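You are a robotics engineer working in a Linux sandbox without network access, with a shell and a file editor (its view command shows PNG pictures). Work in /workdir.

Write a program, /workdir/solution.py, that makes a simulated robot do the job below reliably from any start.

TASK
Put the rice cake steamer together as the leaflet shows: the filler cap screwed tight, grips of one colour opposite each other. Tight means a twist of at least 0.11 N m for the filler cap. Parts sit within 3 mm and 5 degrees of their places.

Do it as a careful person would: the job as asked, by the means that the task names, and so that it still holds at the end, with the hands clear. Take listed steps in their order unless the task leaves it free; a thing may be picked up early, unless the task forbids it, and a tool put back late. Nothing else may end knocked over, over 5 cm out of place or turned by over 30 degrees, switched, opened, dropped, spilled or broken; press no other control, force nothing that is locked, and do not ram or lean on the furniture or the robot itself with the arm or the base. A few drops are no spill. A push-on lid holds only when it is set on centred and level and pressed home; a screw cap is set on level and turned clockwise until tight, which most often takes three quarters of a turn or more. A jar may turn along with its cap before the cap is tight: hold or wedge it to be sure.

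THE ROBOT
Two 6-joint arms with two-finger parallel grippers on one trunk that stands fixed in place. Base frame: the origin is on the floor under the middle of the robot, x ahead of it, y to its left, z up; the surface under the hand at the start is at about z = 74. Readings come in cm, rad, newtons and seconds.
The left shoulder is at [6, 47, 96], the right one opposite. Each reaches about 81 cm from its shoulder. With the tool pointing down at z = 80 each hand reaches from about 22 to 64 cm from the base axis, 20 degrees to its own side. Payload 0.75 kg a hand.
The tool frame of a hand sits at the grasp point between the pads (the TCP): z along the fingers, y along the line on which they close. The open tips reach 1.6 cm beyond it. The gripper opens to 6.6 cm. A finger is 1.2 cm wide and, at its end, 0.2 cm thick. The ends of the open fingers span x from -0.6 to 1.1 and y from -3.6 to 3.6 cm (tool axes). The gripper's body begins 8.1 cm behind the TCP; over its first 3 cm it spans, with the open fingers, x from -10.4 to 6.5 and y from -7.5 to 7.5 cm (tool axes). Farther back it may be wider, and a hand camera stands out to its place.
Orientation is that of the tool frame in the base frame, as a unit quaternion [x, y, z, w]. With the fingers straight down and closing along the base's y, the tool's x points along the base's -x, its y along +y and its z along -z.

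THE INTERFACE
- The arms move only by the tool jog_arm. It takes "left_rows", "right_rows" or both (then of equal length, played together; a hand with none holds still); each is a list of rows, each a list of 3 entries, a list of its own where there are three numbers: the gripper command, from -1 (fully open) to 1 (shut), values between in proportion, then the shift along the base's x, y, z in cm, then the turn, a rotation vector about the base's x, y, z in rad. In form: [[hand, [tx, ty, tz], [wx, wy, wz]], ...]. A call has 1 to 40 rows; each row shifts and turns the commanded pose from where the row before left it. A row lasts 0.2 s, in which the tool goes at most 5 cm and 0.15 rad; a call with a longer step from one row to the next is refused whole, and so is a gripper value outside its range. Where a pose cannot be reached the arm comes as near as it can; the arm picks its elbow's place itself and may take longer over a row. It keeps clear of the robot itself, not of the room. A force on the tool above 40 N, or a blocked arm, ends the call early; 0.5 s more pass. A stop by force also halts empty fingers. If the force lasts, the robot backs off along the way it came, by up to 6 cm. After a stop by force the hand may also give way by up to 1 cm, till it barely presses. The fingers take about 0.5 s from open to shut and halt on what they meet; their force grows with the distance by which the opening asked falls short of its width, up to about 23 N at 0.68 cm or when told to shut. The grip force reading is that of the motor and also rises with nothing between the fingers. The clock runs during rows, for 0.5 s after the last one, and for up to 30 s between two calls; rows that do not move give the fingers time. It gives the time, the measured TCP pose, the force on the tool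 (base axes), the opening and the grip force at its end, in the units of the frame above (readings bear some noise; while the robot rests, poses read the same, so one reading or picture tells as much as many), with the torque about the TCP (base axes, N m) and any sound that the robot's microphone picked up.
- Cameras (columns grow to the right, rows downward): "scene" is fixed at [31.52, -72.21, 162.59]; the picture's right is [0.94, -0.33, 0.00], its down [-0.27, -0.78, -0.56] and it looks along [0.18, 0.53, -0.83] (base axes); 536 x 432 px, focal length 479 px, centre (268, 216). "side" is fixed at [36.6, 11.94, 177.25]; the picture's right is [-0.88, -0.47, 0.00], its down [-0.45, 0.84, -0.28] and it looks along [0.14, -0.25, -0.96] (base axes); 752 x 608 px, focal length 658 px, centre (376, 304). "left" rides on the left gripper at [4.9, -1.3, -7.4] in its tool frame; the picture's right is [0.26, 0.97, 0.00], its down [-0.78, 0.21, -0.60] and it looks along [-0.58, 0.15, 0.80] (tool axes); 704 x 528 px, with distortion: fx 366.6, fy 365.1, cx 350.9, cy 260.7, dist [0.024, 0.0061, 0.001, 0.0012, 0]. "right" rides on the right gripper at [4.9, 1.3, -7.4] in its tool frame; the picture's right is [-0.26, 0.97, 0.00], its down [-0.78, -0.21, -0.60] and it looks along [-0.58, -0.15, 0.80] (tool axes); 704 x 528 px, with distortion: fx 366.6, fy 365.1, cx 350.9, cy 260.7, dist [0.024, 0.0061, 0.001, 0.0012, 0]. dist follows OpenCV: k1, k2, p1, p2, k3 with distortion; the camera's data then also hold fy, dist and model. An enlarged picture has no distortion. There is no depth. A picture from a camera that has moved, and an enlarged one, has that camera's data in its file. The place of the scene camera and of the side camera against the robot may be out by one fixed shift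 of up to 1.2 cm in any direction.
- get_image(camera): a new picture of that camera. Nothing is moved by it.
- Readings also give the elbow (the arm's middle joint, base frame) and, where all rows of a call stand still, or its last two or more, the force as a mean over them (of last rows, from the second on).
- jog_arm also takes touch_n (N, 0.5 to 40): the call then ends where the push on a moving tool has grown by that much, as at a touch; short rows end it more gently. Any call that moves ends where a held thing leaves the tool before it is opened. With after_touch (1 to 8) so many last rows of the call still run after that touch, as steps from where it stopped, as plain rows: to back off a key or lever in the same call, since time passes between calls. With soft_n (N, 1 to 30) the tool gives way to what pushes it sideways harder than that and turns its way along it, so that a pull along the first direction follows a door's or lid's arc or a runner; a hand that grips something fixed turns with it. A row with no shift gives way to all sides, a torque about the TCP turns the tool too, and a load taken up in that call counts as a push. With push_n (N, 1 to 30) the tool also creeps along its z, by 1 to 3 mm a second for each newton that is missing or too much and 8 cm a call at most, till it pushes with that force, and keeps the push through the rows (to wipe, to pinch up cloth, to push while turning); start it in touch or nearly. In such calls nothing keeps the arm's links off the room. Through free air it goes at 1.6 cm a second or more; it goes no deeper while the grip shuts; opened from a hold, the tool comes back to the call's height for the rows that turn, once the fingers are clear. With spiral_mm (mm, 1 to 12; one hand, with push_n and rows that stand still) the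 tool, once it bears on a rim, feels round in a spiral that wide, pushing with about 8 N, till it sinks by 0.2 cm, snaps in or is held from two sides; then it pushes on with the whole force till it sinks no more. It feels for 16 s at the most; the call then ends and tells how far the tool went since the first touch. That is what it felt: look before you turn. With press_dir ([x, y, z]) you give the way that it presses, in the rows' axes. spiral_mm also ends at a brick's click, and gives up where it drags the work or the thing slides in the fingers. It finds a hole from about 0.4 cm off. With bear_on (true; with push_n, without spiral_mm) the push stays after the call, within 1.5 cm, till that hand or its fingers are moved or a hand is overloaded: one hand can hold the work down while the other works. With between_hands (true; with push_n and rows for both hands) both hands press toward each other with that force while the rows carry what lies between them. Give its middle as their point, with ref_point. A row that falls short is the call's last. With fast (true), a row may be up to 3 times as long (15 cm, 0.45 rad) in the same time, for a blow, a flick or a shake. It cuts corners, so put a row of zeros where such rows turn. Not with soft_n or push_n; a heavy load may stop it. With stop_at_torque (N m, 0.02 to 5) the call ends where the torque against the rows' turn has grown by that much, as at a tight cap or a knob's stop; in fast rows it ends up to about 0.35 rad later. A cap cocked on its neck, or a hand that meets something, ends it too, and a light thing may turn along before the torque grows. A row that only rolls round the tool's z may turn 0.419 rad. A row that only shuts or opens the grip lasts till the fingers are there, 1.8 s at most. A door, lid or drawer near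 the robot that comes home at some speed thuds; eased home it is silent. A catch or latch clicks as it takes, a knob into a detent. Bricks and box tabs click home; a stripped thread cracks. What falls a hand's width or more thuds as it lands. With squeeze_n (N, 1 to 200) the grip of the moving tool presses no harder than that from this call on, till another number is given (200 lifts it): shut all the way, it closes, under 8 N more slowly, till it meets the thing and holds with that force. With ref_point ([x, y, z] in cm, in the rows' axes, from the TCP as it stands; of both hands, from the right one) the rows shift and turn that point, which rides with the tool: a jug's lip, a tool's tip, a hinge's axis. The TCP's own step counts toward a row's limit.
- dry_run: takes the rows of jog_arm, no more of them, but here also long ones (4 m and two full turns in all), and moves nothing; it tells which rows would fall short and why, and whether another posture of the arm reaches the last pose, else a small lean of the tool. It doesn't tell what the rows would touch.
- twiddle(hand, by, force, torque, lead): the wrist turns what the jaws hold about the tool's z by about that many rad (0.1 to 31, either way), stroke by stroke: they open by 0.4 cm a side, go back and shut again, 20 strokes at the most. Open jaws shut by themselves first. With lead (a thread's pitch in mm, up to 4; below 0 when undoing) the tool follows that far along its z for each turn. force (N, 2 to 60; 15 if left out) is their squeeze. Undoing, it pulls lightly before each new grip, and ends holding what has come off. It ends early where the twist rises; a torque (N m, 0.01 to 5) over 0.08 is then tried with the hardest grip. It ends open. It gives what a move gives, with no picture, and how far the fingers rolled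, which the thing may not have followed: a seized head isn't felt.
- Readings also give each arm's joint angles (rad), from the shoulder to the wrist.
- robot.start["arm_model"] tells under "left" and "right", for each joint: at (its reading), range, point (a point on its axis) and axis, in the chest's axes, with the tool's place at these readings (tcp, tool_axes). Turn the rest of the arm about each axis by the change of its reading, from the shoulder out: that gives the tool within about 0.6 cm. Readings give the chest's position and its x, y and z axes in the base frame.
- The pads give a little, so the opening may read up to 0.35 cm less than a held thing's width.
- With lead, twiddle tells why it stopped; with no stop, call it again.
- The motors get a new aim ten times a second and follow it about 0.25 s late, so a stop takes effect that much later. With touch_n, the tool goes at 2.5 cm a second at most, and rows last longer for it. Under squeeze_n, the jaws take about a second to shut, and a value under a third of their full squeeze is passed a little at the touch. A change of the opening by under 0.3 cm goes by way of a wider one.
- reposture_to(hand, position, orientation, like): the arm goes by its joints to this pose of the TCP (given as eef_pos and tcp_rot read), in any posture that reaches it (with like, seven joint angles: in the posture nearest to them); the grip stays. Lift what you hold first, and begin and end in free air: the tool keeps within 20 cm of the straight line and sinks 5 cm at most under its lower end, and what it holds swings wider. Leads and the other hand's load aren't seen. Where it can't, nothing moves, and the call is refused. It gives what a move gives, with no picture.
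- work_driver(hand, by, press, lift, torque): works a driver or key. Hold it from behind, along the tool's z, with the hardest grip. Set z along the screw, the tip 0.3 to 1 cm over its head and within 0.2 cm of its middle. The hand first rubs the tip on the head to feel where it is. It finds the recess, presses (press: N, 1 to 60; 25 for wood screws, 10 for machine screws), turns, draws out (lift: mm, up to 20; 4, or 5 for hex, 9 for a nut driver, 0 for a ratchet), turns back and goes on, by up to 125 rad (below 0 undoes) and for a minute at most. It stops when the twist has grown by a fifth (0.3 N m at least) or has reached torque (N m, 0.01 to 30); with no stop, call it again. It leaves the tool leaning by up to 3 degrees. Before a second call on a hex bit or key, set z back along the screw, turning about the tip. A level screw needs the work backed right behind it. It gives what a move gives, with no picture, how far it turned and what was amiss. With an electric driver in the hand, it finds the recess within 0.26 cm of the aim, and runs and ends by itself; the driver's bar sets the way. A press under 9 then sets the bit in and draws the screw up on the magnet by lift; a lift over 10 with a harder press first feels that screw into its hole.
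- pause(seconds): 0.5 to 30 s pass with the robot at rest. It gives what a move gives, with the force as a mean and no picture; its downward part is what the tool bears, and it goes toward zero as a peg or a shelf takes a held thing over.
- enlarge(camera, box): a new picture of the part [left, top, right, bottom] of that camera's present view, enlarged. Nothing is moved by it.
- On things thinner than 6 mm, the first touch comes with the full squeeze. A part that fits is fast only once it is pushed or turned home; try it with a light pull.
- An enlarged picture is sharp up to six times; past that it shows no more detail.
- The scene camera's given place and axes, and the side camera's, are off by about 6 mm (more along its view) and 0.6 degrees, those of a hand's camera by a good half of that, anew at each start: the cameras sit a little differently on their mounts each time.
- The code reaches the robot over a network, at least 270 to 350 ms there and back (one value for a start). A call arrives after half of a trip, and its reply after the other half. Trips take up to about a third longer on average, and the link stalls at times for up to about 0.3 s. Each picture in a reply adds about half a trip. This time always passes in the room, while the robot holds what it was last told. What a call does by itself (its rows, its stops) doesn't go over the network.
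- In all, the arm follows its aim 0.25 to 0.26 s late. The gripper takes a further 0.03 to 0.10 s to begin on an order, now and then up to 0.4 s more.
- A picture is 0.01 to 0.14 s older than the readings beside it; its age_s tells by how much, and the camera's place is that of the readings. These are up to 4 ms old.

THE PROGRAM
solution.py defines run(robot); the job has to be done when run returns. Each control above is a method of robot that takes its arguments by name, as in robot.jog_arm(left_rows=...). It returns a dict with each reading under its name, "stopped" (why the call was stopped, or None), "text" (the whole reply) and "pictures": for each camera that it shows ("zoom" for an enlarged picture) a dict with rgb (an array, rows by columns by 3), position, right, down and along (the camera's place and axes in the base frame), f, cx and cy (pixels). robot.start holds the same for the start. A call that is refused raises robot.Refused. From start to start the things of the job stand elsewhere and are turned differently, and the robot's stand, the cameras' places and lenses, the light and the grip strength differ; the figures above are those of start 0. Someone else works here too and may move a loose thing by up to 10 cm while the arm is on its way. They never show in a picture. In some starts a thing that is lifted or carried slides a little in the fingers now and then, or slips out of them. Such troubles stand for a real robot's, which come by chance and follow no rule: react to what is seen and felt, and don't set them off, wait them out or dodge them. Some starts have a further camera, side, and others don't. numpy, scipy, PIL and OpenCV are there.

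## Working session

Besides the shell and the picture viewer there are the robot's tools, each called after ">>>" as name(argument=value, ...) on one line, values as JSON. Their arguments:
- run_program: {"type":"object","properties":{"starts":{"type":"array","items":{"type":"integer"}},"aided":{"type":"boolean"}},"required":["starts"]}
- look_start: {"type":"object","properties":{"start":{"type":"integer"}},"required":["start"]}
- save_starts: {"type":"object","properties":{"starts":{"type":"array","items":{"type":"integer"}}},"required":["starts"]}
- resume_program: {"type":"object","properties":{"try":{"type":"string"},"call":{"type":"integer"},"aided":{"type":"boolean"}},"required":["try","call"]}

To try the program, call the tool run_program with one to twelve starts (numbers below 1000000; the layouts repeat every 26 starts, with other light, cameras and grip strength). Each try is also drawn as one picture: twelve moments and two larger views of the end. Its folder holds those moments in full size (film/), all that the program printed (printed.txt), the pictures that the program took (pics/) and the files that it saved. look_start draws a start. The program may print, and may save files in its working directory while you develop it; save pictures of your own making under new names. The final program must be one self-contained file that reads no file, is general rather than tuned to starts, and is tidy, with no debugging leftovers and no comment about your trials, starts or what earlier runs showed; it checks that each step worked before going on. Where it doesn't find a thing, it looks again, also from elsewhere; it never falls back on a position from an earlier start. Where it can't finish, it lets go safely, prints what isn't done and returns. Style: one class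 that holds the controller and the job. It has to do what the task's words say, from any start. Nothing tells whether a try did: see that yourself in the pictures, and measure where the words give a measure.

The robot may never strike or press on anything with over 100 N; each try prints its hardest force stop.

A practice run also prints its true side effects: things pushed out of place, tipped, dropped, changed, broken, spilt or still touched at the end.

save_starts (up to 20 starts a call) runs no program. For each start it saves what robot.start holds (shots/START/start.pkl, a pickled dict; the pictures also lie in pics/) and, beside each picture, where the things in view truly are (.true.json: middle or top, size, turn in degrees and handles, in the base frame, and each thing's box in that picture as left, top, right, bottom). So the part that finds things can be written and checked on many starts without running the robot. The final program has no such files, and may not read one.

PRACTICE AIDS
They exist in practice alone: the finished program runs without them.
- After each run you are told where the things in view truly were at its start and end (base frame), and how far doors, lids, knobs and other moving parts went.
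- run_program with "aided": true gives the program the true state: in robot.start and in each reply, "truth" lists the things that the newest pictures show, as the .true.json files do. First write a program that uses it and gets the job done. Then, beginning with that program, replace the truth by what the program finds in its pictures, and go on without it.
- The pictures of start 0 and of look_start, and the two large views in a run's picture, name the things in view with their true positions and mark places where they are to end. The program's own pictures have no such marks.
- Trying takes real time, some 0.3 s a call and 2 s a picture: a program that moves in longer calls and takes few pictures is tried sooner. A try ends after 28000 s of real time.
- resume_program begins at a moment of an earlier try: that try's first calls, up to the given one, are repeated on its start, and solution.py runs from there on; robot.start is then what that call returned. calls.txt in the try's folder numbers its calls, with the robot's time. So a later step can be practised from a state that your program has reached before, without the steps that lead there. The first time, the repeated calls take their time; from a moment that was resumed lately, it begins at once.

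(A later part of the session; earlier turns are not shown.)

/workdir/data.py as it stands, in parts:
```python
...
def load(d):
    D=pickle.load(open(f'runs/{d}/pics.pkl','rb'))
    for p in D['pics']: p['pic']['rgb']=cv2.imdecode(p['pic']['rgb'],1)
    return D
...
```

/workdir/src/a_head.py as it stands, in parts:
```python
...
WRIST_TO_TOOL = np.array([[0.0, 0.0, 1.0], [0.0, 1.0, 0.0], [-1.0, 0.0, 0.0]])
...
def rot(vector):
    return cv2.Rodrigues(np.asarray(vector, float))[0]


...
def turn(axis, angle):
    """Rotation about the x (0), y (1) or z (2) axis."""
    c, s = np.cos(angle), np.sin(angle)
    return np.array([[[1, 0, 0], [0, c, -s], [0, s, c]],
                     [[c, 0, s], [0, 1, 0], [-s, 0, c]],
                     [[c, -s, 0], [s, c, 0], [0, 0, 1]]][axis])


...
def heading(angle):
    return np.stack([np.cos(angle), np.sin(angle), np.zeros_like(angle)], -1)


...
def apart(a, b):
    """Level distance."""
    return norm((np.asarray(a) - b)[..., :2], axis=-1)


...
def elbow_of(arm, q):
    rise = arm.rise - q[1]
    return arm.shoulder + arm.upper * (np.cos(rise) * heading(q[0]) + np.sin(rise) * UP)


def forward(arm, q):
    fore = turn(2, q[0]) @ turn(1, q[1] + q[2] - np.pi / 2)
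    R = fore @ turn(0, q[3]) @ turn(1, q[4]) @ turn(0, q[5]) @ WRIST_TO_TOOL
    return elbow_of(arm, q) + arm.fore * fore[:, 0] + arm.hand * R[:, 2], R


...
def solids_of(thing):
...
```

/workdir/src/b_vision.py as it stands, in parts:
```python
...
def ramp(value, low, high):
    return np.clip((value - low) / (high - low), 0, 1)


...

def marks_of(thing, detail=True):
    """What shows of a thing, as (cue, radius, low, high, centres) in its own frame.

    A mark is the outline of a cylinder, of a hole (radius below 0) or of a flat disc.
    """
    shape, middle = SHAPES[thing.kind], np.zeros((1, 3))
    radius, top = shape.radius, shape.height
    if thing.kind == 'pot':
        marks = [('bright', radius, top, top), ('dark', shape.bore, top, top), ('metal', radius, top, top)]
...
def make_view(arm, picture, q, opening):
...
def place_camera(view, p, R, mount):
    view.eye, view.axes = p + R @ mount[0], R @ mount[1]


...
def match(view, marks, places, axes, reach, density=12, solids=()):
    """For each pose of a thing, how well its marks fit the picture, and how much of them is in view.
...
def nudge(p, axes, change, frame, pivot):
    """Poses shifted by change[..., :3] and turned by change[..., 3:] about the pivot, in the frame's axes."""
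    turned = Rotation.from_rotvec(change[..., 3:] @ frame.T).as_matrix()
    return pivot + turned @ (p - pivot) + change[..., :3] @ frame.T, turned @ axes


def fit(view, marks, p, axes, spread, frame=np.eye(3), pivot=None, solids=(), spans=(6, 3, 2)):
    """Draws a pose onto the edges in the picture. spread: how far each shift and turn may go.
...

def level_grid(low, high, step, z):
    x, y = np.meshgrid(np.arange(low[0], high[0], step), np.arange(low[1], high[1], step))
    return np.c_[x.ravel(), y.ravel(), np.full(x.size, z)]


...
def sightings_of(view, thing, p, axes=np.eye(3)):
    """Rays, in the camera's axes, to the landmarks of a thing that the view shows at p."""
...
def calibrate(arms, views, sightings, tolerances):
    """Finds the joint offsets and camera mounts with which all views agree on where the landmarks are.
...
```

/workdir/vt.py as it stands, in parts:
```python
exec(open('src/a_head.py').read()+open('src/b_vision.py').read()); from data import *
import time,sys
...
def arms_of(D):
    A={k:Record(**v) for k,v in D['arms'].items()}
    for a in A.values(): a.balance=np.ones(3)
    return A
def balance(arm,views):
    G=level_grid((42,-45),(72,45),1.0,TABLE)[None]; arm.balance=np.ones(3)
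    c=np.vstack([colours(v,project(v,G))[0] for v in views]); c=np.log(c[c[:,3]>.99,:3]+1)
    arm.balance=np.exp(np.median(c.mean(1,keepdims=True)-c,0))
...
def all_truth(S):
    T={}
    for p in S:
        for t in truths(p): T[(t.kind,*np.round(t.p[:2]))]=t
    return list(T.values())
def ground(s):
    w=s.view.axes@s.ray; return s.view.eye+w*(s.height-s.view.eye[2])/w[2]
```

```bash
cd /workdir; python - <<'E'
s=open('src/b_vision.py').read()
s=s.replace('''def level_grid(''','''def scan(view, marks, p, axes, reach, widths, frame=np.eye(3), pivot=None, solids=()):
    """The best pose on a grid of changes. widths: {index of a shift or turn: (half-width, step)}."""
    grid = np.meshgrid(*(step * np.arange(-round(half / step), round(half / step) + 1)
                         for half, step in widths.values()))
    change = np.zeros((grid[0].size, 6))
    change[:, list(widths)] = np.stack([values.ravel() for values in grid], 1)
    places, turned = nudge(p, axes, change, frame, p if pivot is None else pivot)
    score, seen = match(view, marks, places, turned, reach, 10, solids)
    best = (score * ramp(seen, 0.0, 0.3)).argmax()
    return Record(p=places[best], axes=turned[best], score=score[best], seen=seen[best])


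def measure(view, thing, within, solids=(), rise=0.0, lean=0.0):
    """The pose of a thing that stands within some distance of where it is thought to be."""
    step = max(0.15, within / 12)
    found = scan(view, marks_of(thing, False), thing.p, thing.axes, 0.25, {0: (within, step), 1: (within, step)},
                 solids=solids)
    spread, turns = [0.5, 0.5, rise, lean, lean, 0], {'guard': (np.pi / 8, 0.015), 'lid': (np.pi / 4, 0.04)}
    pose = fit(view, marks_of(thing, False), found.p, found.axes, spread, solids=solids)
    if thing.kind in turns:
        pose = scan(view, marks_of(thing)[-1:], pose.p, pose.axes, 0.25,
                    {0: (0.24, 0.12), 1: (0.24, 0.12), 5: turns[thing.kind]}, solids=solids)
        pose = fit(view, marks_of(thing), pose.p, pose.axes, spread[:5] + [0.1], solids=solids, spans=(3, 2))
    pose.score, pose.seen = found.score, found.seen
    return pose


def level_grid(''')
open('src/b_vision.py','w').write(s)
E
cat >> vt.py <<'E'
def set_errors(A,C):
    for k,a in A.items():
        e=C[k]; a.errors=e; a.offsets=e[:6]; a.mount=a.given_mount[0]+e[6:9],rot(e[9:])@a.given_mount[1]
def colour_of(V,t):
    sc=[sum(np.prod(match(v,marks_of(Record(kind='grip',colour=c))[:1],t.p[None],np.eye(3),1.))for v in V) for c in('green','purple')]
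    return ('green','purple')[int(np.argmax(sc))]
E
cat > v8.py <<'E'
exec(open('vt.py').read())
import pickle
CAL=pickle.load(open('tmp/cal1.pkl','rb'))
for d in SUR[int(sys.argv[1])::2]:
    D=load(d); A=arms_of(D); set_errors(A,CAL[d]); S=D['pics']; t0=time.time()
    V=[make_view(A[p['hand']],p['pic'],p['q'],6.6) for p in S]; T=all_truth(S)
    for a in A.values(): balance(a,[v for v,p in zip(V,S) if v.arm is a and p['tag']=='survey'])
    M=[]
    for t in T: t.colour=colour_of(V,t) if t.kind=='grip' else None; t.capped=False; t.axes=turn(2,t.yaw+np.pi/4*(t.kind=='lid'))
    for j,t in enumerate(T):
        sol=[s for u in T if u is not t for s in solids_of(u)[:2]]
        for i,v in enumerate(V):
            if apart(t.p,v.eye)>55 or match(v,marks_of(t,False),t.p[None],t.axes,.3,12,sol)[1][0]<.5: continue
            m=measure(v,t,2.1,sol,.5,.0); M.append((i,j,m,(m.p-v.eye)@v.axes,v.axes.T@m.axes))
    pickle.dump((T,M),open(f'tmp/meas_{d}.pkl','wb'))
    print(d,len(M),'%.0fs'%(time.time()-t0))
    for k in ('cap','seal','grip','tube','pot','guard','lid'):
        m=[x[2] for x in M if T[x[1]].kind==k]; print('  ',k,len(m),'share',np.percentile([x.share for x in m],[0,25,50,75]),'dz',np.percentile([x[2].p[2]-T[x[1]].p[2] for x in M if T[x[1]].kind==k],[10,50,90]))
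E
sed -i 's/^def marks_of(thing, detail=True):/def marks_of(thing, detail=True):/' src/b_vision.py
(python v8.py 0 > tmp/o0.txt & python v8.py 1 > tmp/o1.txt; wait); cat tmp/o0.txt | head -24;  cat tmp/o1.txt | head -16
```

```text
011_start26 134 11s
   cap 7 share [0.98 1.   1.   1.  ] dz [-0.36 -0.26 -0.09]
   seal 35 share [0.53 0.87 0.92 0.94] dz [-0.35 -0.2  -0.01]
   grip 34 share [0.61 0.71 0.78 0.85] dz [-0.33 -0.13  0.21]
   tube 20 share [0.61 0.71 0.77 0.81] dz [-0.57 -0.44 -0.26]
   pot 13 share [0.77 0.8  0.84 0.9 ] dz [0.3  0.43 0.96]
   guard 11 share [0.54 0.86 0.97 0.98] dz [-0.31 -0.05  0.  ]
   lid 14 share [0.65 0.78 0.86 0.91] dz [0.32 0.72 0.94]
011_start28 126 11s
   cap 4 share [0.95 0.96 0.97 0.99] dz [-0.34 -0.09  0.19]
   seal 34 share [0.42 0.85 0.9  0.96] dz [-0.47 -0.31 -0.1 ]
   grip 30 share [0.5  0.78 0.86 0.92] dz [-0.37 -0.2  -0.01]
   tube 23 share [0.55 0.7  0.78 0.83] dz [-0.38 -0.19  0.01]
   pot 12 share [0.62 0.77 0.79 0.81] dz [0.17 0.23 0.33]
   guard 11 share [0.49 0.82 0.97 0.99] dz [0.22 0.39 0.46]
   lid 12 share [0.66 0.72 0.92 0.95] dz [-0.06  0.07  0.14]
011_start31 127 11s
   cap 4 share [0.9  0.97 1.   1.  ] dz [-0.36 -0.25 -0.23]
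   seal 30 share [0.82 0.86 0.91 0.96] dz [-0.43 -0.29 -0.15]
   grip 32 share [0.68 0.77 0.85 0.9 ] dz [-0.4 -0.2  0.1]
   tube 22 share [0.67 0.75 0.78 0.85] dz [-0.51 -0.27 -0.07]
   pot 14 share [0.75 0.88 0.92 0.95] dz [0.07 0.25 0.62]
   guard 12 share [0.99 0.99 1.   1.  ] dz [-0.07 -0.04  0.01]
   lid 13 share [0.55 0.81 0.93 0.95] dz [-0.12  0.07  0.12]
011_start27 138 11s
   cap 6 share [0.85 1.   1.   1.  ] dz [-0.4  -0.3  -0.21]
   seal 42 share [0.55 0.88 0.92 0.96] dz [-0.51 -0.28 -0.1 ]
   grip 33 share [0.57 0.79 0.85 0.92] dz [-0.26 -0.1   0.11]
   tube 23 share [0.66 0.75 0.76 0.83] dz [-0.4  -0.18 -0.03]
   pot 11 share [0.91 0.97 0.99 1.  ] dz [-0.18  0.41  0.59]
   guard 11 share [0.9  0.97 0.98 0.99] dz [0.18 0.21 0.29]
   lid 12 share [0.66 0.77 0.88 0.9 ] dz [-0.43 -0.04  0.26]
011_start30 127 12s
   cap 11 share [0.79 0.89 0.97 0.99] dz [-0.52 -0.41 -0.25]
   seal 31 share [0.79 0.9  0.97 1.  ] dz [-0.66 -0.42 -0.21]
   grip 32 share [0.57 0.72 0.77 0.86] dz [-0.49 -0.32 -0.21]
   tube 20 share [0.54 0.72 0.76 0.83] dz [-0.64 -0.4  -0.06]
   pot 13 share [0.67 0.8  0.85 0.92] dz [-0.07  0.03  0.16]
   guard 13 share [0.23 0.56 0.96 0.98] dz [-0.4  -0.21 -0.11]
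   lid 7 share [0.69 0.7  0.72 0.78] dz [-0.13  0.02  0.09]
```

```bash
cd /workdir; cat > v9.py <<'E'
exec(open('vt.py').read())
import pickle
CAL=pickle.load(open('tmp/cal1.pkl','rb')); C2={};C3={}
def anchored(A,V,G):
    prior=np.tile([0.05,0.03,0.03,0.08,0.05,0.05]+[0.35]*3+[0.008]*3,2)
    def res(x):
        set_errors(A,dict(zip(A,(x*prior).reshape(2,12))))
        for v in V: place_camera(v,*forward(v.arm,v.q+v.arm.offsets),v.arm.mount)
        return np.r_[np.concatenate([(ground(s)-s.true)[:2]/(s.error*norm(s.ray)+.02) for s in G]),x]
    r=optimize.least_squares(res,np.concatenate([a.errors for a in A.values()])/prior,loss='soft_l1',f_scale=1.); res(r.x)
for d in SUR:
    D=load(d); A=arms_of(D); set_errors(A,CAL[d]); S=D['pics']
    V=[make_view(A[p['hand']],p['pic'],p['q'],6.6) for p in S]; T,M=pickle.load(open(f'tmp/meas_{d}.pkl','rb')); G=[]
    for i,j,m,_,_ in M:
        if m.share<.65 or m.seen<.7 or m.score<.4: continue
        g=sightings_of(V[i],T[j],m.p,m.axes); tr=np.array([s.ray@V[i].axes.T+V[i].eye for s in sightings_of(V[i],T[j],T[j].p,T[j].axes)])
        for s in g: s.true=tr[apart(tr-T[j].p,s.ray@V[i].axes.T+V[i].eye-m.p).argmin()]; s.j=j
        G+=g
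    m=calibrate(list(A.values()),V,G,(.5,.3,.15,.08)); e=np.array([ground(s)-s.true for s in G])
    print(d,len(G),'miss %.3f'%m,np.percentile(norm(e,axis=1),[50,90]),e.mean(0)[:2],end=' ')
    C2[d]={k:a.errors for k,a in A.items()}; P0=[forward(v.arm,v.q+v.arm.offsets) for v in V]; E0=np.array([v.eye for v in V])
    anchored(A,V,G); C3[d]={k:a.errors for k,a in A.items()}; e=np.array([ground(s)-s.true for s in G])
    P1=[forward(v.arm,v.q+v.arm.offsets) for v in V]; dz=(E0-[v.eye for v in V])[:,2]; r=np.array([v.arm.name=='right' for v in V])
    print('anch',np.percentile(norm(e,axis=1),[50,90]),'dz R',np.percentile(dz[r],[0,50,100]),'L',np.percentile(dz[~r],[0,50,100]),'mount',(C2[d]['right']-C3[d]['right'])[6:9],C3[d]['right'][6:9])
pickle.dump(C2,open('tmp/cal2.pkl','wb')); pickle.dump(C3,open('tmp/cal3.pkl','wb'))
E
python v9.py
```

```text
011_start26 220 miss 0.092 [0.41 0.56] [0.27 0.19] anch [0.14 0.29] dz R [0.09 0.19 0.27] L [-0.22 -0.13 -0.06] mount [-0.23 -0.19 -0.14] [ 0.1  -0.07  0.02]
011_start27 214 miss 0.069 [1.04 1.57] [0.75 0.75] anch [0.13 0.62] dz R [-0.17  0.19  0.41] L [-0.16 -0.12 -0.07] mount [-0.47 -0.05 -0.27] [ 0.35 -0.14  0.41]
011_start28 208 miss 0.066 [0.29 0.47] [0.24 0.  ] anch [0.09 0.3 ] dz R [-0.1  -0.01  0.04] L [-0.03  0.14  0.24] mount [0.01 0.13 0.08] [ 0.23 -0.12 -0.03]
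011_start30 166 miss 0.065 [0.51 0.63] [0.48 0.1 ] anch [0.12 0.26] dz R [0.06 0.19 0.35] L [-0.09 -0.02  0.08] mount [-0.34 -0.19 -0.27] [0.36 0.07 0.29]
011_start31 210 miss 0.063 [0.69 1.02] [-0.36  0.58] anch [0.08 0.25] dz R [-0.12 -0.1  -0.06] L [-0.49 -0.27 -0.09] mount [0.06 0.11 0.1 ] [ 0.1  -0.16 -0.42]
011_start33 187 miss 0.086 [0.82 0.94] [-0.77 -0.21] anch [0.14 0.41] dz R [-0.46 -0.29  0.04] L [-0.2  -0.13 -0.07] mount [ 0.35 -0.1   0.35] [-0.39  0.45 -0.71]
011_start34 204 miss 0.085 [0.74 1.02] [0.37 0.55] anch [0.12 0.51] dz R [-0.11 -0.01  0.21] L [-0.03 -0.02 -0.01] mount [-0.24 -0.03  0.1 ] [ 0.34 -0.18  0.04]
011_start36 238 miss 0.059 [0.47 0.63] [0.19 0.29] anch [0.1  0.26] dz R [-0.01  0.16  0.22] L [-0.2  -0.12  0.  ] mount [-0.2  -0.03 -0.16] [0.32 0.08 0.29]
011_start37 190 miss 0.096 [1.73 2.  ] [-0.   -1.53] anch [0.16 0.44] dz R [-0.26 -0.13  0.04] L [0.37 0.71 1.01] mount [ 0.27 -0.15  0.15] [-0.26  0.16 -0.2 ]
011_start38 197 miss 0.062 [0.76 0.94] [ 0.76 -0.06] anch [0.15 0.54] dz R [-0.06  0.08  0.32] L [0.11 0.21 0.37] mount [-0.14 -0.19 -0.2 ] [ 0.   -0.33 -0.02]
```

```bash
cd /workdir; cat > v10.py <<'E'
exec(open('v9.py').read().split('for d in SUR')[0])
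C3=pickle.load(open('tmp/cal3.pkl','rb'))
for d in sys.argv[1:]:
    D=load(d); A=arms_of(D); set_errors(A,C3[d]); S=D['pics']
    V=[make_view(A[p['hand']],p['pic'],p['q'],6.6) for p in S]; T,M=pickle.load(open(f'tmp/meas_{d}.pkl','rb')); G=[]
    print([(t.kind[:2],t.tilt) for t in T if t.tilt>0])
    last=-1
    for i,j,m,pc,ac in sorted(M,key=lambda x:x[:2]):
        if m.share<.65 or m.seen<.7 or m.score<.4: continue
        v=V[i]; p=v.eye+v.axes@pc; ax=v.axes@ac
        g=sightings_of(v,T[j],p,ax); e=np.mean([ground(s) for s in g],0)-T[j].p
        if i!=last: print('\n',i,v.arm.name[0],S[i]['tag'][:6],end=': ')
        last=i; print(f'{T[j].kind[:2]}{j}({10*e[0]:.0f},{10*e[1]:.0f})',end=' ')
E
python v10.py 011_start27 011_start37
```

```text
[]

 0 l survey: se3(2,-1) gr5(1,-1) se6(2,-0) se9(2,-1) gr11(-0,-1) se12(2,-2) gr14(1,-1) 
 1 l survey: li2(0,0) se3(1,-0) gr5(0,0) se6(1,0) gr14(0,-0) 
 2 l survey: gr8(-1,0) gr11(-1,-0) 
 3 l survey: se6(1,1) 
 4 l survey: gr8(1,1) 
 5 l survey: gr8(-1,0) 
 6 l survey: li2(-0,-0) gr8(-0,0) gr11(-0,0) 
 7 l survey: po0(-0,2) li2(-1,0) se3(0,-0) gr5(-0,0) se6(0,0) gr8(-0,0) gr14(-1,-0) 
 8 l survey: li2(-1,-0) se3(0,-0) gr5(-1,-0) se6(0,0) gr8(-1,0) gr11(-0,0) se12(0,-1) gr14(-1,0) 
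 9 l near p: po0(-1,1) se3(1,-0) gr5(-0,-0) se6(1,1) se12(0,-1) gr14(-0,0) 
 10 l near p: se3(0,-0) gr5(-1,-0) se6(0,1) se9(0,0) gr14(-0,0) 
 11 l near l: li2(-0,0) se3(0,-1) se6(0,0) gr8(-1,0) 
 12 l near l: li2(1,-0) gr5(-1,0) 
 13 r survey: se3(4,-9) tu4(1,-5) gr5(2,-10) se6(3,-8) se12(4,-9) gr14(3,-10) ca15(3,-7) 
 14 r survey: po0(-1,-4) gu1(-0,-0) li2(1,-3) se3(1,-5) tu4(-0,-4) gr5(-0,-6) se6(1,-4) tu7(-1,-2) se9(1,-4) tu10(-0,-1) se12(1,-5) ca15(1,-4) 
 15 r survey: po0(-1,-0) tu4(-0,-2) tu7(-1,-1) tu10(0,0) tu13(-0,1) ca15(1,-1) 
 16 r survey: gu1(1,5) tu4(-1,2) tu7(-2,2) tu10(-1,3) tu13(-1,3) ca15(-0,2) 
 17 r survey: tu4(-1,6) tu7(-1,6) tu10(-0,6) tu13(-0,6) 
 18 r survey: tu13(2,2) 
 19 r survey: gu1(1,-0) se9(-0,-0) 
 20 r survey: tu4(1,-3) tu7(1,-2) tu10(2,-1) 
 21 r survey: po0(5,-6) li2(5,-2) se3(4,-4) gr5(4,-6) se6(3,-2) se9(5,-6) 
 22 r survey: li2(4,-8) se3(5,-9) gr5(4,-9) se9(6,-7) se12(6,-9) ca15(6,-6) 
 23 r near p: po0(-1,-5) tu4(0,-3) se9(1,-5) se12(1,-7) ca15(1,-5) 
 24 r near p: po0(-1,-6) li2(1,-2) se9(1,-6) se12(1,-7) 
 25 r near g: gu1(1,2) 
 26 r near g: gu1(-0,1) 
 27 r near g: gu1(1,0) tu13(2,1) 
 28 r near g: gu1(-2,-0) 
 29 r near g: gu1(1,1) 
 30 r near g: gu1(-0,-0) []

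 0 l survey: po0(2,4) se3(2,5) se9(2,5) se12(2,4) gr14(0,2) 
 1 l survey: po0(-3,1) li2(-1,0) se3(-2,3) gr8(-2,4) se9(-2,4) gr14(-1,0) 
 2 l survey: li2(0,-4) gr14(-1,-3) 
 4 l survey: gr14(1,-7) 
 5 l survey: li2(1,-3) gr14(2,-1) 
 6 l survey: li2(1,-1) gr14(3,-4) 
 7 l survey: po0(2,1) se3(1,4) gr8(2,5) se9(2,3) gr11(2,4) se12(1,-1) ca15(0,-4) 
 8 l survey: po0(-1,3) se3(1,4) gr5(1,-2) se6(-0,3) gr8(1,2) se9(1,5) gr11(0,0) 
 9 l near p: po0(-1,2) li2(1,-0) se3(1,3) se6(0,1) gr8(2,2) se9(2,4) 
 11 l near l: li2(-0,-1) 
 12 l near l: li2(-1,0) 
 13 r survey: po0(4,4) se3(-0,6) gr8(-1,7) se9(0,4) tu10(2,-2) se12(1,2) ca15(0,1) 
 14 r survey: po0(3,4) tu4(1,-0) se6(2,2) tu10(2,-1) se12(1,2) ca15(0,1) 
 15 r survey: tu4(0,-2) se6(0,-1) tu7(1,-2) tu10(1,-3) tu13(1,-3) 
 16 r survey: tu13(1,-4) ca15(-1,-3) 
 18 r survey: tu13(1,-4) 
 19 r survey: gu1(-0,-2) tu4(-0,-2) 
 20 r survey: gu1(-0,0) tu4(-0,-1) se6(0,2) tu7(-0,-1) tu10(-0,-2) 
 21 r survey: po0(-1,3) gu1(1,1) se3(-5,3) se6(-1,2) se12(-2,1) ca15(-2,0) 
 22 r survey: po0(1,3) gu1(-0,-0) li2(1,8) se6(-0,1) se9(-2,3) se12(-2,1) ca15(-3,1) 
 23 r near p: po0(-2,3) gu1(-1,1) se6(-2,1) se9(-4,2) se12(-3,1) 
 24 r near p: po0(-1,4) se9(-4,3) 
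 25 r near g: gu1(-0,-1) se6(-1,-0) 
 26 r near g: gu1(-0,0) se6(-1,0) 
 27 r near g: tu10(0,-2) 
 28 r near g: gu1(0,0) 
 29 r near g: gu1(0,0) 
 30 r near g: gu1(-0,-0) 
```

```bash
cd /workdir; cat > v11.py <<'E'
exec(open('vt.py').read())
import pickle
C3=pickle.load(open('tmp/cal3.pkl','rb'))
def data(d):
    D=load(d); A=arms_of(D); set_errors(A,C3[d]); S=D['pics']
    V=[make_view(A[p['hand']],p['pic'],p['q'],6.6) for p in S]; T,M=pickle.load(open(f'tmp/meas_{d}.pkl','rb')); G=[]
    for i,j,m,pc,ac in M:
        if m.share<.65 or m.seen<.7 or m.score<.4: continue
        v=V[i]; p=v.eye+v.axes@pc; ax=v.axes@ac
        g=sightings_of(v,T[j],p,ax); tr=np.array([s.ray@v.axes.T+v.eye for s in sightings_of(v,T[j],T[j].p,T[j].axes)])
        for s in g: s.true=tr[apart(tr-T[j].p,s.ray@v.axes.T+v.eye-p).argmin()]; s.j=j; s.i=i
        G+=g
    for v in V: v.image=None
    return A,V,G
DATA={d:data(d) for d in SUR}; pickle.dump(DATA,open('tmp/sight.pkl','wb'))
E
python v11.py; cat > v12.py <<'E'
exec(open('vt.py').read())
import pickle
DATA=pickle.load(open('tmp/sight.pkl','rb'))
def solve(arm,V,G,model,prior,show=False):
    V=[(i,v) for i,v in enumerate(V) if v.arm is arm]; G=[s for s in G if s.view.arm is arm]
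    idx={i:k for k,(i,v) in enumerate(V)}; src=np.array([idx[s.i] for s in G]); ray=np.array([s.ray for s in G]); tr=np.array([s.true for s in G]); h=np.array([s.height for s in G]); sg=np.array([s.error for s in G])*norm(ray,axis=1)+.03
    qs=np.array([v.q for i,v in V]); q0=qs.mean(0); prior=np.r_[0.05,0.03,0.03,0.08,0.05,0.05,[0.35]*3,[0.008]*3,prior]
    way=np.sign(np.diff(qs,axis=0,prepend=qs[:1]))
    def miss(x):
        x=x*prior; m=arm.given_mount[0]+x[6:9],rot(x[9:12])@arm.given_mount[1]; E=[];X=[]
        for q,w in zip(qs,way):
            p,R=model(arm,q,q+x[:6],x[12:],q-q0,w); E.append(p+R@m[0]); X.append(R@m[1])
        E=np.array(E)[src]; W=np.einsum('nij,nj->ni',np.array(X)[src],ray)
        return (E+W*((h-E[:,2])/W[:,2])[:,None]-tr)[:,:2]
    r=optimize.least_squares(lambda x:np.r_[(miss(x)/sg[:,None]).ravel(),x],np.zeros(len(prior)),loss='soft_l1',f_scale=2.)
    return np.sqrt(np.mean(np.minimum(norm(miss(r.x),axis=1),.6)**2)),r.x*prior
MODELS={
'plain':(lambda a,q,t,x,dq,w:forward(a,t),[]),
'gain0':(lambda a,q,t,x,dq,w:forward(a,t+np.r_[x[0]*dq[0],np.zeros(5)]),[.03]),
'gain':(lambda a,q,t,x,dq,w:forward(a,t+x*dq),[.03]*6),
'gain+quad':(lambda a,q,t,x,dq,w:forward(a,t+x[:6]*dq+x[6:]*dq**2),[.03]*6+[.02]*6),
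'gain+lash':(lambda a,q,t,x,dq,w:forward(a,t+x[:6]*dq+x[6:]*w),[.03]*6+[.005]*6),
'lash':(lambda a,q,t,x,dq,w:forward(a,t+x*w),[.005]*6),
'base':(lambda a,q,t,x,dq,w:(lambda p,R:(a.shoulder+rot(x[3:])@(p-a.shoulder)+x[:3],rot(x[3:])@R))(*forward(a,t)),[1]*3+[.02]*3),
'shift':(lambda a,q,t,x,dq,w:(lambda p,R:(p+x,R))(*forward(a,t)),[1]*3),
}
if __name__=='__main__':
  for name,(m,pr) in MODELS.items():
    R=[solve(a,V,G,m,pr) for d,(A,V,G) in DATA.items() for a in A.values()]
    print(name,np.round([100*r[0] for r in R]).astype(int),'rms params',np.round(1e3*np.sqrt(np.mean([r[1]**2 for r in R],0))).astype(int),flush=True)
E
time python v12.py
```

```text
plain [16 19  9 35 17 18 17 16 25  9 12 27 11 31 14 17 31 23 17 31] rms params [ 23  11  15  62  29  40 422 255 461   5  10   1]
gain0 [16 18  9 20 15 16 11 15 21  9  9 17 11 26 13 16 23 17 14 18] rms params [ 22   9  12  62  25  39 422 262 411   4  11   1   8]
gain [16 16  8 17 15 16 10 10 18  9  8 15 10 27 12 15 20 12 13 12] rms params [ 22  21  25  62  35  39 311 258 393   4   6   1   8   8   7   8   4   3]
gain+quad [14 16  8 17 14 15 10  9 18  8  8 15 10 24 11 14 19 11 13 12] rms params [ 22  21  24  62  34  39 299 263 359   4   6   1   9   7   7   9   5   3   4  12  16  11   7   6]
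gain+lash [13 16  8 17 14 14 10  9 17  8  8 14 10 22  9 14 17 11 12 12] rms params [ 22  21  27  62  37  39 317 260 311   4   6   1   8   7   7  12   6   4   0   1   1   1   1   1]
lash [15 18  8 33 16 17 16 14 24  8 12 26 10 25 12 15 26 22 15 30] rms params [ 23  10  14  62  29  40 415 253 378   4   9   1   1   1   2   1   1   2]
base [11  8  9  7  6  7  7  7  7  7  6 10  7 10  6  8  9  8  7  9] rms params [ 17   8   9  63  31  40 279 215 253   3   3   1 658 298 338   5   7   3]
shift [14 12  9  8  6 12 10  9  8  7  7 14  9 22  7  8  9 14  9 11] rms params [ 21   4  12  63  33  40 274 216 279   3   4   1 688 193 448]
real	0m23.850s
user	0m24.007s
sys	0m0.036s
```

```bash
cd /workdir; cat > v13.py <<'E'
exec(open('v12.py').read().replace("__name__=='__main__'","0"))
m,pr=MODELS['base']
for d,(A,V,G) in DATA.items():
    for a in A.values():
        e,x=solve(a,V,G,m,pr); print(d[-2:],a.name[0],'%.2f'%e,'off',np.round(1e3*x[:6]).astype(int),'mount',x[6:9],np.round(1e3*x[9:12]).astype(int),'shift',x[12:15],'rot',np.round(1e3*x[15:]).astype(int),a.shoulder,round(a.upper,2),round(a.fore,2),round(a.hand,2))
E
python v13.py; python - <<'E'
import pickle,glob
for f in sorted(glob.glob('/workdir/shots/*/start.pkl'))[:14]:
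    s=pickle.load(open(f,'rb')); print(f[-14:],s['chest position'],s['chest axes'],s['arm_model']['right']['point'][1])
E
```

```text
26 l 0.11 off [-5 -1 24 14 15 18] mount [-0.26  0.15  0.01] [3 1 0] shift [0.67 0.23 0.83] rot [-7  5 -1] [ 5.99 47.   95.98] 30.59 30.0 19.97
26 r 0.08 off [  27   11   -7 -104  -22  -49] mount [-0.13 -0.31 -0.1 ] [-3  2  0] shift [-0.52  0.52 -0.14] rot [-3 -7  4] [  5.99 -47.    95.98] 30.58 30.01 19.97
27 l 0.09 off [ 11  -6  20 -38 -17 -25] mount [ 0.63 -0.25 -0.7 ] [ 3 -6  0] shift [0.23 0.05 0.19] rot [1 3 2] [ 5.99 47.   95.99] 30.58 30.0 19.98
27 r 0.07 off [-10  -4   1  35 -52 -14] mount [-0.06 -0.16  0.25] [-3 -3  0] shift [-1.01 -0.09  0.4 ] rot [-1  8 -2] [  5.99 -47.    95.99] 30.59 30.0 19.97
28 l 0.06 off [ -8  -4   3  33 -32 -18] mount [ 0.72  0.09 -0.27] [ 0  3 -1] shift [-0.58 -0.25  0.33] rot [ 2  8 -1] [ 5.99 47.   95.99] 30.58 30.0 19.97
28 r 0.07 off [-30  -7  -2 116   3  47] mount [ 0.3  -0.03 -0.01] [0 5 1] shift [ 0.2  -0.54 -0.08] rot [ 3  7 -5] [  5.99 -47.    95.99] 30.58 30.0 19.97
30 l 0.07 off [ 15  -4   4 -63 -25 -25] mount [-0.07 -0.08  0.14] [-1 -4  0] shift [-0.28  0.43  0.09] rot [-5  3  2] [ 6.   47.   96.01] 30.58 30.0 19.98
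30 r 0.07 off [-16  20   0  62 -31 -24] mount [ 0.03 -0.15  0.36] [-2 -3  0] shift [-0.66 -0.34  0.74] rot [  7 -11  -2] [  6.   -47.    96.01] 30.58 30.01 19.97
31 l 0.07 off [-5 -7  7 13 39 61] mount [-0.23  0.12  0.19] [-4  2  1] shift [ 0.98 -0.03 -0.09] rot [ 7  2 -1] [ 6.   47.   95.99] 30.59 29.99 19.98
31 r 0.07 off [-1 -8  8 17 -9 65] mount [ 0.17 -0.1  -0.27] [ 2 -3  2] shift [ 0.17 -0.16  0.27] rot [-2  6  0] [  6.   -47.    95.99] 30.58 30.0 19.97
33 l 0.06 off [  9  -6  -3 -28  23 -31] mount [0.38 0.26 0.13] [-8  4 -2] shift [ 0.55  0.02 -0.02] rot [2 7 1] [ 6.01 46.99 96.  ] 30.58 30.0 19.98
33 r 0.10 off [-1 -5  2 12 50 46] mount [-0.06  0.42 -0.38] [-1 -2  0] shift [ 0.88 -0.23  0.05] rot [5 4 0] [  6.01 -47.01  96.  ] 30.58 30.01 19.97
34 l 0.07 off [-28  -8   0  99  -3  67] mount [-0.17  0.12  0.06] [-2 -3  1] shift [ 0.06 -0.43 -0.41] rot [ 7  7 -4] [ 5.97 47.   96.02] 30.58 30.0 19.98
34 r 0.10 off [-13 -17   2  41 -24 -66] mount [ 0.16 -0.24  0.13] [ 3 -4 -1] shift [-0.51 -0.06  0.24] rot [ 0 18 -2] [  5.97 -47.    96.02] 30.58 30.0 19.98
36 l 0.06 off [  7  -1  11 -27  10  39] mount [0.27 0.13 0.1 ] [ 6 -1  0] shift [0.5  0.07 0.42] rot [ 5 -3  1] [ 6.01 47.01 96.01] 30.59 30.0 19.97
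36 r 0.08 off [ 21   0  -5 -78 -20  16] mount [0.15 0.09 0.15] [-3  0  0] shift [-0.4   0.44  0.14] rot [-5  6  3] [  6.01 -46.99  96.01] 30.58 30.0 19.97
37 l 0.09 off [  2   3 -13  -8 -50  36] mount [-0.15  0.01  0.35] [-2  2  1] shift [-1.28  0.1  -0.25] rot [-1  3  0] [ 5.99 46.99 96.  ] 30.58 30.0 19.97
37 r 0.08 off [  45    5   -8 -151   33    6] mount [0.12 0.02 0.09] [ 0 -4  0] shift [0.62 0.55 0.11] rot [-9 -1  7] [  5.99 -47.01  96.  ] 30.58 30.0 19.97
38 l 0.07 off [ -1   1  -3   7 -36 -29] mount [-0.18 -0.24  0.02] [0 0 0] shift [-0.64  0.08  0.16] rot [-3  7  0] [ 6.   46.99 96.  ] 30.59 30.0 19.97
38 r 0.09 off [  5   4   6 -18 -54 -14] mount [-0.12 -0.5  -0.2 ] [2 8 1] shift [-0.89  0.05  0.33] rot [-3 -3  1] [  6.   -47.01  96.  ] 30.59 30.0 19.97
ts/0/start.pkl [0.01, -0.0, 96.01] [[1.0, -0.0004, 0.0], [0.0004, 1.0, 0.0], [0.0, 0.0, 1.0]] [6.0, -47.0, 0.0]
ts/1/start.pkl [0.02, 0.01, 95.99] [[1.0, -0.0004, 0.0], [0.0004, 1.0, 0.0], [0.0, 0.0, 1.0]] [6.0, -47.0, 0.0]
s/10/start.pkl [-0.01, 0.0, 95.98] [[1.0, -0.0004, 0.0], [0.0004, 1.0, 0.0], [0.0, 0.0, 1.0]] [6.0, -47.0, 0.0]
s/11/start.pkl [-0.01, -0.0, 95.99] [[1.0, -0.0004, 0.0], [0.0004, 1.0, 0.0], [0.0, 0.0, 1.0]] [6.0, -47.0, 0.0]
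s/12/start.pkl [0.01, -0.0, 96.0] [[1.0, -0.0004, 0.0], [0.0004, 1.0, 0.0], [0.0, 0.0, 1.0]] [6.0, -47.0, 0.0]
ts/2/start.pkl [-0.0, 0.0, 96.01] [[1.0, -0.0004, 0.0], [0.0004, 1.0, 0.0], [0.0, 0.0, 1.0]] [6.0, -47.0, 0.0]
ts/3/start.pkl [0.01, 0.01, 96.01] [[1.0, -0.0004, 0.0], [0.0004, 1.0, 0.0], [0.0, 0.0, 1.0]] [6.0, -47.0, 0.0]
ts/4/start.pkl [0.01, -0.0, 96.01] [[1.0, -0.0004, 0.0], [0.0004, 1.0, 0.0], [0.0, 0.0, 1.0]] [6.0, -47.0, 0.0]
ts/5/start.pkl [-0.02, -0.01, 96.01] [[1.0, 0.0, 0.0], [0.0, 1.0, 0.0], [0.0, 0.0, 1.0]] [6.0, -47.0, 0.0]
ts/6/start.pkl [0.01, 0.0, 96.0] [[1.0, 0.0, 0.0], [0.0, 1.0, 0.0], [0.0, 0.0, 1.0]] [6.0, -47.0, 0.0]
ts/7/start.pkl [-0.0, 0.02, 96.0] [[1.0, -0.0004, 0.0], [0.0004, 1.0, 0.0], [0.0, 0.0, 1.0]] [6.0, -47.0, 0.0]
ts/8/start.pkl [-0.0, 0.0, 95.98] [[1.0, 0.0, 0.0], [0.0, 1.0, 0.0], [0.0, 0.0, 1.0]] [6.0, -47.0, 0.0]
ts/9/start.pkl [-0.01, -0.0, 95.99] [[1.0, -0.0004, 0.0], [0.0004, 1.0, 0.0], [0.0, 0.0, 1.0]] [6.0, -47.0, 0.0]
```

```bash
cd /workdir; cat > v14.py <<'E'
exec(open('v12.py').read().replace("__name__=='__main__'","0"))
def general(a,q,t,x,dq,w):
    # x: shift base(3), rot base(2), upper len, fore len, lateral, shoulder radial, elbow tilt(2), wrist tilt, sag(3), gain(6)
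    R=rot([x[3],x[4],0])@turn(2,t[0]); p=a.shoulder+x[:3]+R@[x[8],x[7],0]
    pn,Rn=forward(a,q); out=[(at-a.shoulder)@heading(q[0]) for at in (elbow_of(a,q),pn-a.hand*Rn[:,2],pn)]
    load=(0.094*out[0]+0.092*out[1]+0.035*out[2])/8; l2=(0.092*(out[1]-out[0])+.035*(out[2]-out[0]))/4; l3=(out[2]-out[1])/20
    t=t+x[15:21]*dq+np.r_[0,x[12]*load,x[13]*l2,0,x[14]*l3,0]
    U=R@turn(0,x[21])@turn(1,t[1]-a.rise); p=p+(a.upper+x[5])*U[:,0]
    F=U@rot([x[9],0,x[10]])@turn(1,a.rise+t[2]-np.pi/2); p=p+(a.fore+x[6])*F[:,0]
    H=F@turn(0,t[3])@turn(2,x[11])@turn(1,t[4])@turn(0,t[5])@WRIST_TO_TOOL
    return p+a.hand*H[:,2],H
def pri(**k):
    p=np.full(22,1e-6)
    for n,(i,v) in dict(shift=([0,1,2],.6),tilt=([3,4],.008),len=([5,6],.3),off=([7,8],.3),skew=([9,10,11,21],.008),sag=([12,13,14],.015),gain=(range(15,21),.01)).items():
        if k.get(n): p[list(i)]=v
    return p
def evid(a,V,G,p):
    return solve(a,V,G,general,p)
for names in [('shift',),('shift','tilt'),('shift','tilt','len'),('shift','tilt','off'),('shift','tilt','skew'),('shift','tilt','sag'),('shift','tilt','gain'),('shift','tilt','len','off','skew','sag','gain')][int(sys.argv[1])::2]:
    R=[evid(a,V,G,pri(**{n:1 for n in names})) for d,(A,V,G) in DATA.items() for a in A.values()]
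    print(names,'%.4f'%np.mean([r[0] for r in R]),'\n  rms',np.round(1e3*np.sqrt(np.mean([r[1]**2 for r in R],0))).astype(int),'\n  mean',np.round(1e3*np.mean([r[1] for r in R],0)).astype(int),flush=True)
E
(python v14.py 0 > tmp/o0.txt & python v14.py 1 > tmp/o1.txt; wait); cat tmp/o0.txt tmp/o1.txt
```

```text
('shift',) 0.1025 
  rms [ 21   4  11  63  33  40 274 216 279   3   4   1 684 191 395   0   0   0   0   0   0   0   0   0   0   0   0   0   0   0   0   0   0   0] 
  mean [   1    1    1   -3  -10    5   52  -14  -39    0    0    0 -174    3   79    0    0    0    0    0    0    0    0    0    0    0    0    0    0    0    0    0    0    0]
('shift', 'tilt', 'len') 0.0764 
  rms [ 20   6   9  63  32  40 280 214 220   3   4   1 637 282 284   4   6  88 101   0   0   0   0   0   0   0   0   0   0   0   0   0   0   0] 
  mean [   1   -1    2   -3  -10    5   70  -31   -8    0    0    0 -104   30  128   -1    3    1    3    0    0    0    0    0    0    0    0    0    0    0    0    0    0    0]
('shift', 'tilt', 'skew') 0.0750 
  rms [ 20   7   8  64  31  40 272 200 245   3   3   1 653 291 292   4   6   0   0   0   0   3   2   3   0   0   0   0   0   0   0   0   0   3] 
  mean [   3    0    2   -4  -10    5   64  -41  -16    0    0    0 -127   13  140    0    2    0    0    0    0   -1    0   -1    0    0    0    0    0    0    0    0    0    0]
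('shift', 'tilt', 'gain') 0.0744 
  rms [ 20   6   8  63  32  40 262 212 196   3   4   1 640 284 272   4   6   0   0   0   0   0   0   0   0   0   0   0   3   3   3   3   1   0] 
  mean [   1   -1    2   -3  -10    5   70  -30   -3    0   -1    0 -105   32  142   -1    3    0    0    0    0    0    0    0    0    0    0    0    0    0   -1    0   -1    0]
('shift', 'tilt') 0.0785 
  rms [ 20   7   8  63  31  40 273 215 257   3   4   1 650 289 300   4   6   0   0   0   0   0   0   0   0   0   0   0   0   0   0   0   0   0] 
  mean [   1   -1    2   -3  -10    5   69  -31   -7    0    0    0 -106   27  138    0    3    0    0    0    0    0    0    0    0    0    0    0    0    0    0    0    0    0]
('shift', 'tilt', 'off') 0.0767 
  rms [ 20   7   8  63  31  39 281 212 242   3   3   1 639 286 274   4   6   0   0 133 117   0   0   0   0   0   0   0   0   0   0   0   0   0] 
  mean [   1   -1    1   -3   -9    5   67  -35  -14    0    0    0 -114   32  116   -1    3    0    0   16   -2    0    0    0    0    0    0    0    0    0    0    0    0    0]
('shift', 'tilt', 'sag') 0.0762 
  rms [ 20   8   8  63  31  40 265 214 223   3   4   1 642 288 297   4   6   0   0   0   0   0   0   0   2   5   4   0   0   0   0   0   0   0] 
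  mean [   1    0    1   -3  -10    5   78  -27  -18    0   -1    0 -105   30  146   -1    3    0    0    0    0    0    0    0    0    1   -1    0    0    0    0    0    0    0]
('shift', 'tilt', 'len', 'off', 'skew', 'sag', 'gain') 0.0692 
  rms [ 20   8   9  64  32  40 259 197 188   3   3   1 634 284 225   4   6  80  83 124 130   3   2   2   2   4   5   0   3   3   3   2   1   3] 
  mean [   4    1   -1   -4   -8    5   64  -30  -42    0    0    0 -131   20   95    0    2  -15   -3  -32  -22   -1   -1   -1    0    0   -2    0    0    1    0    0    0    1]
```

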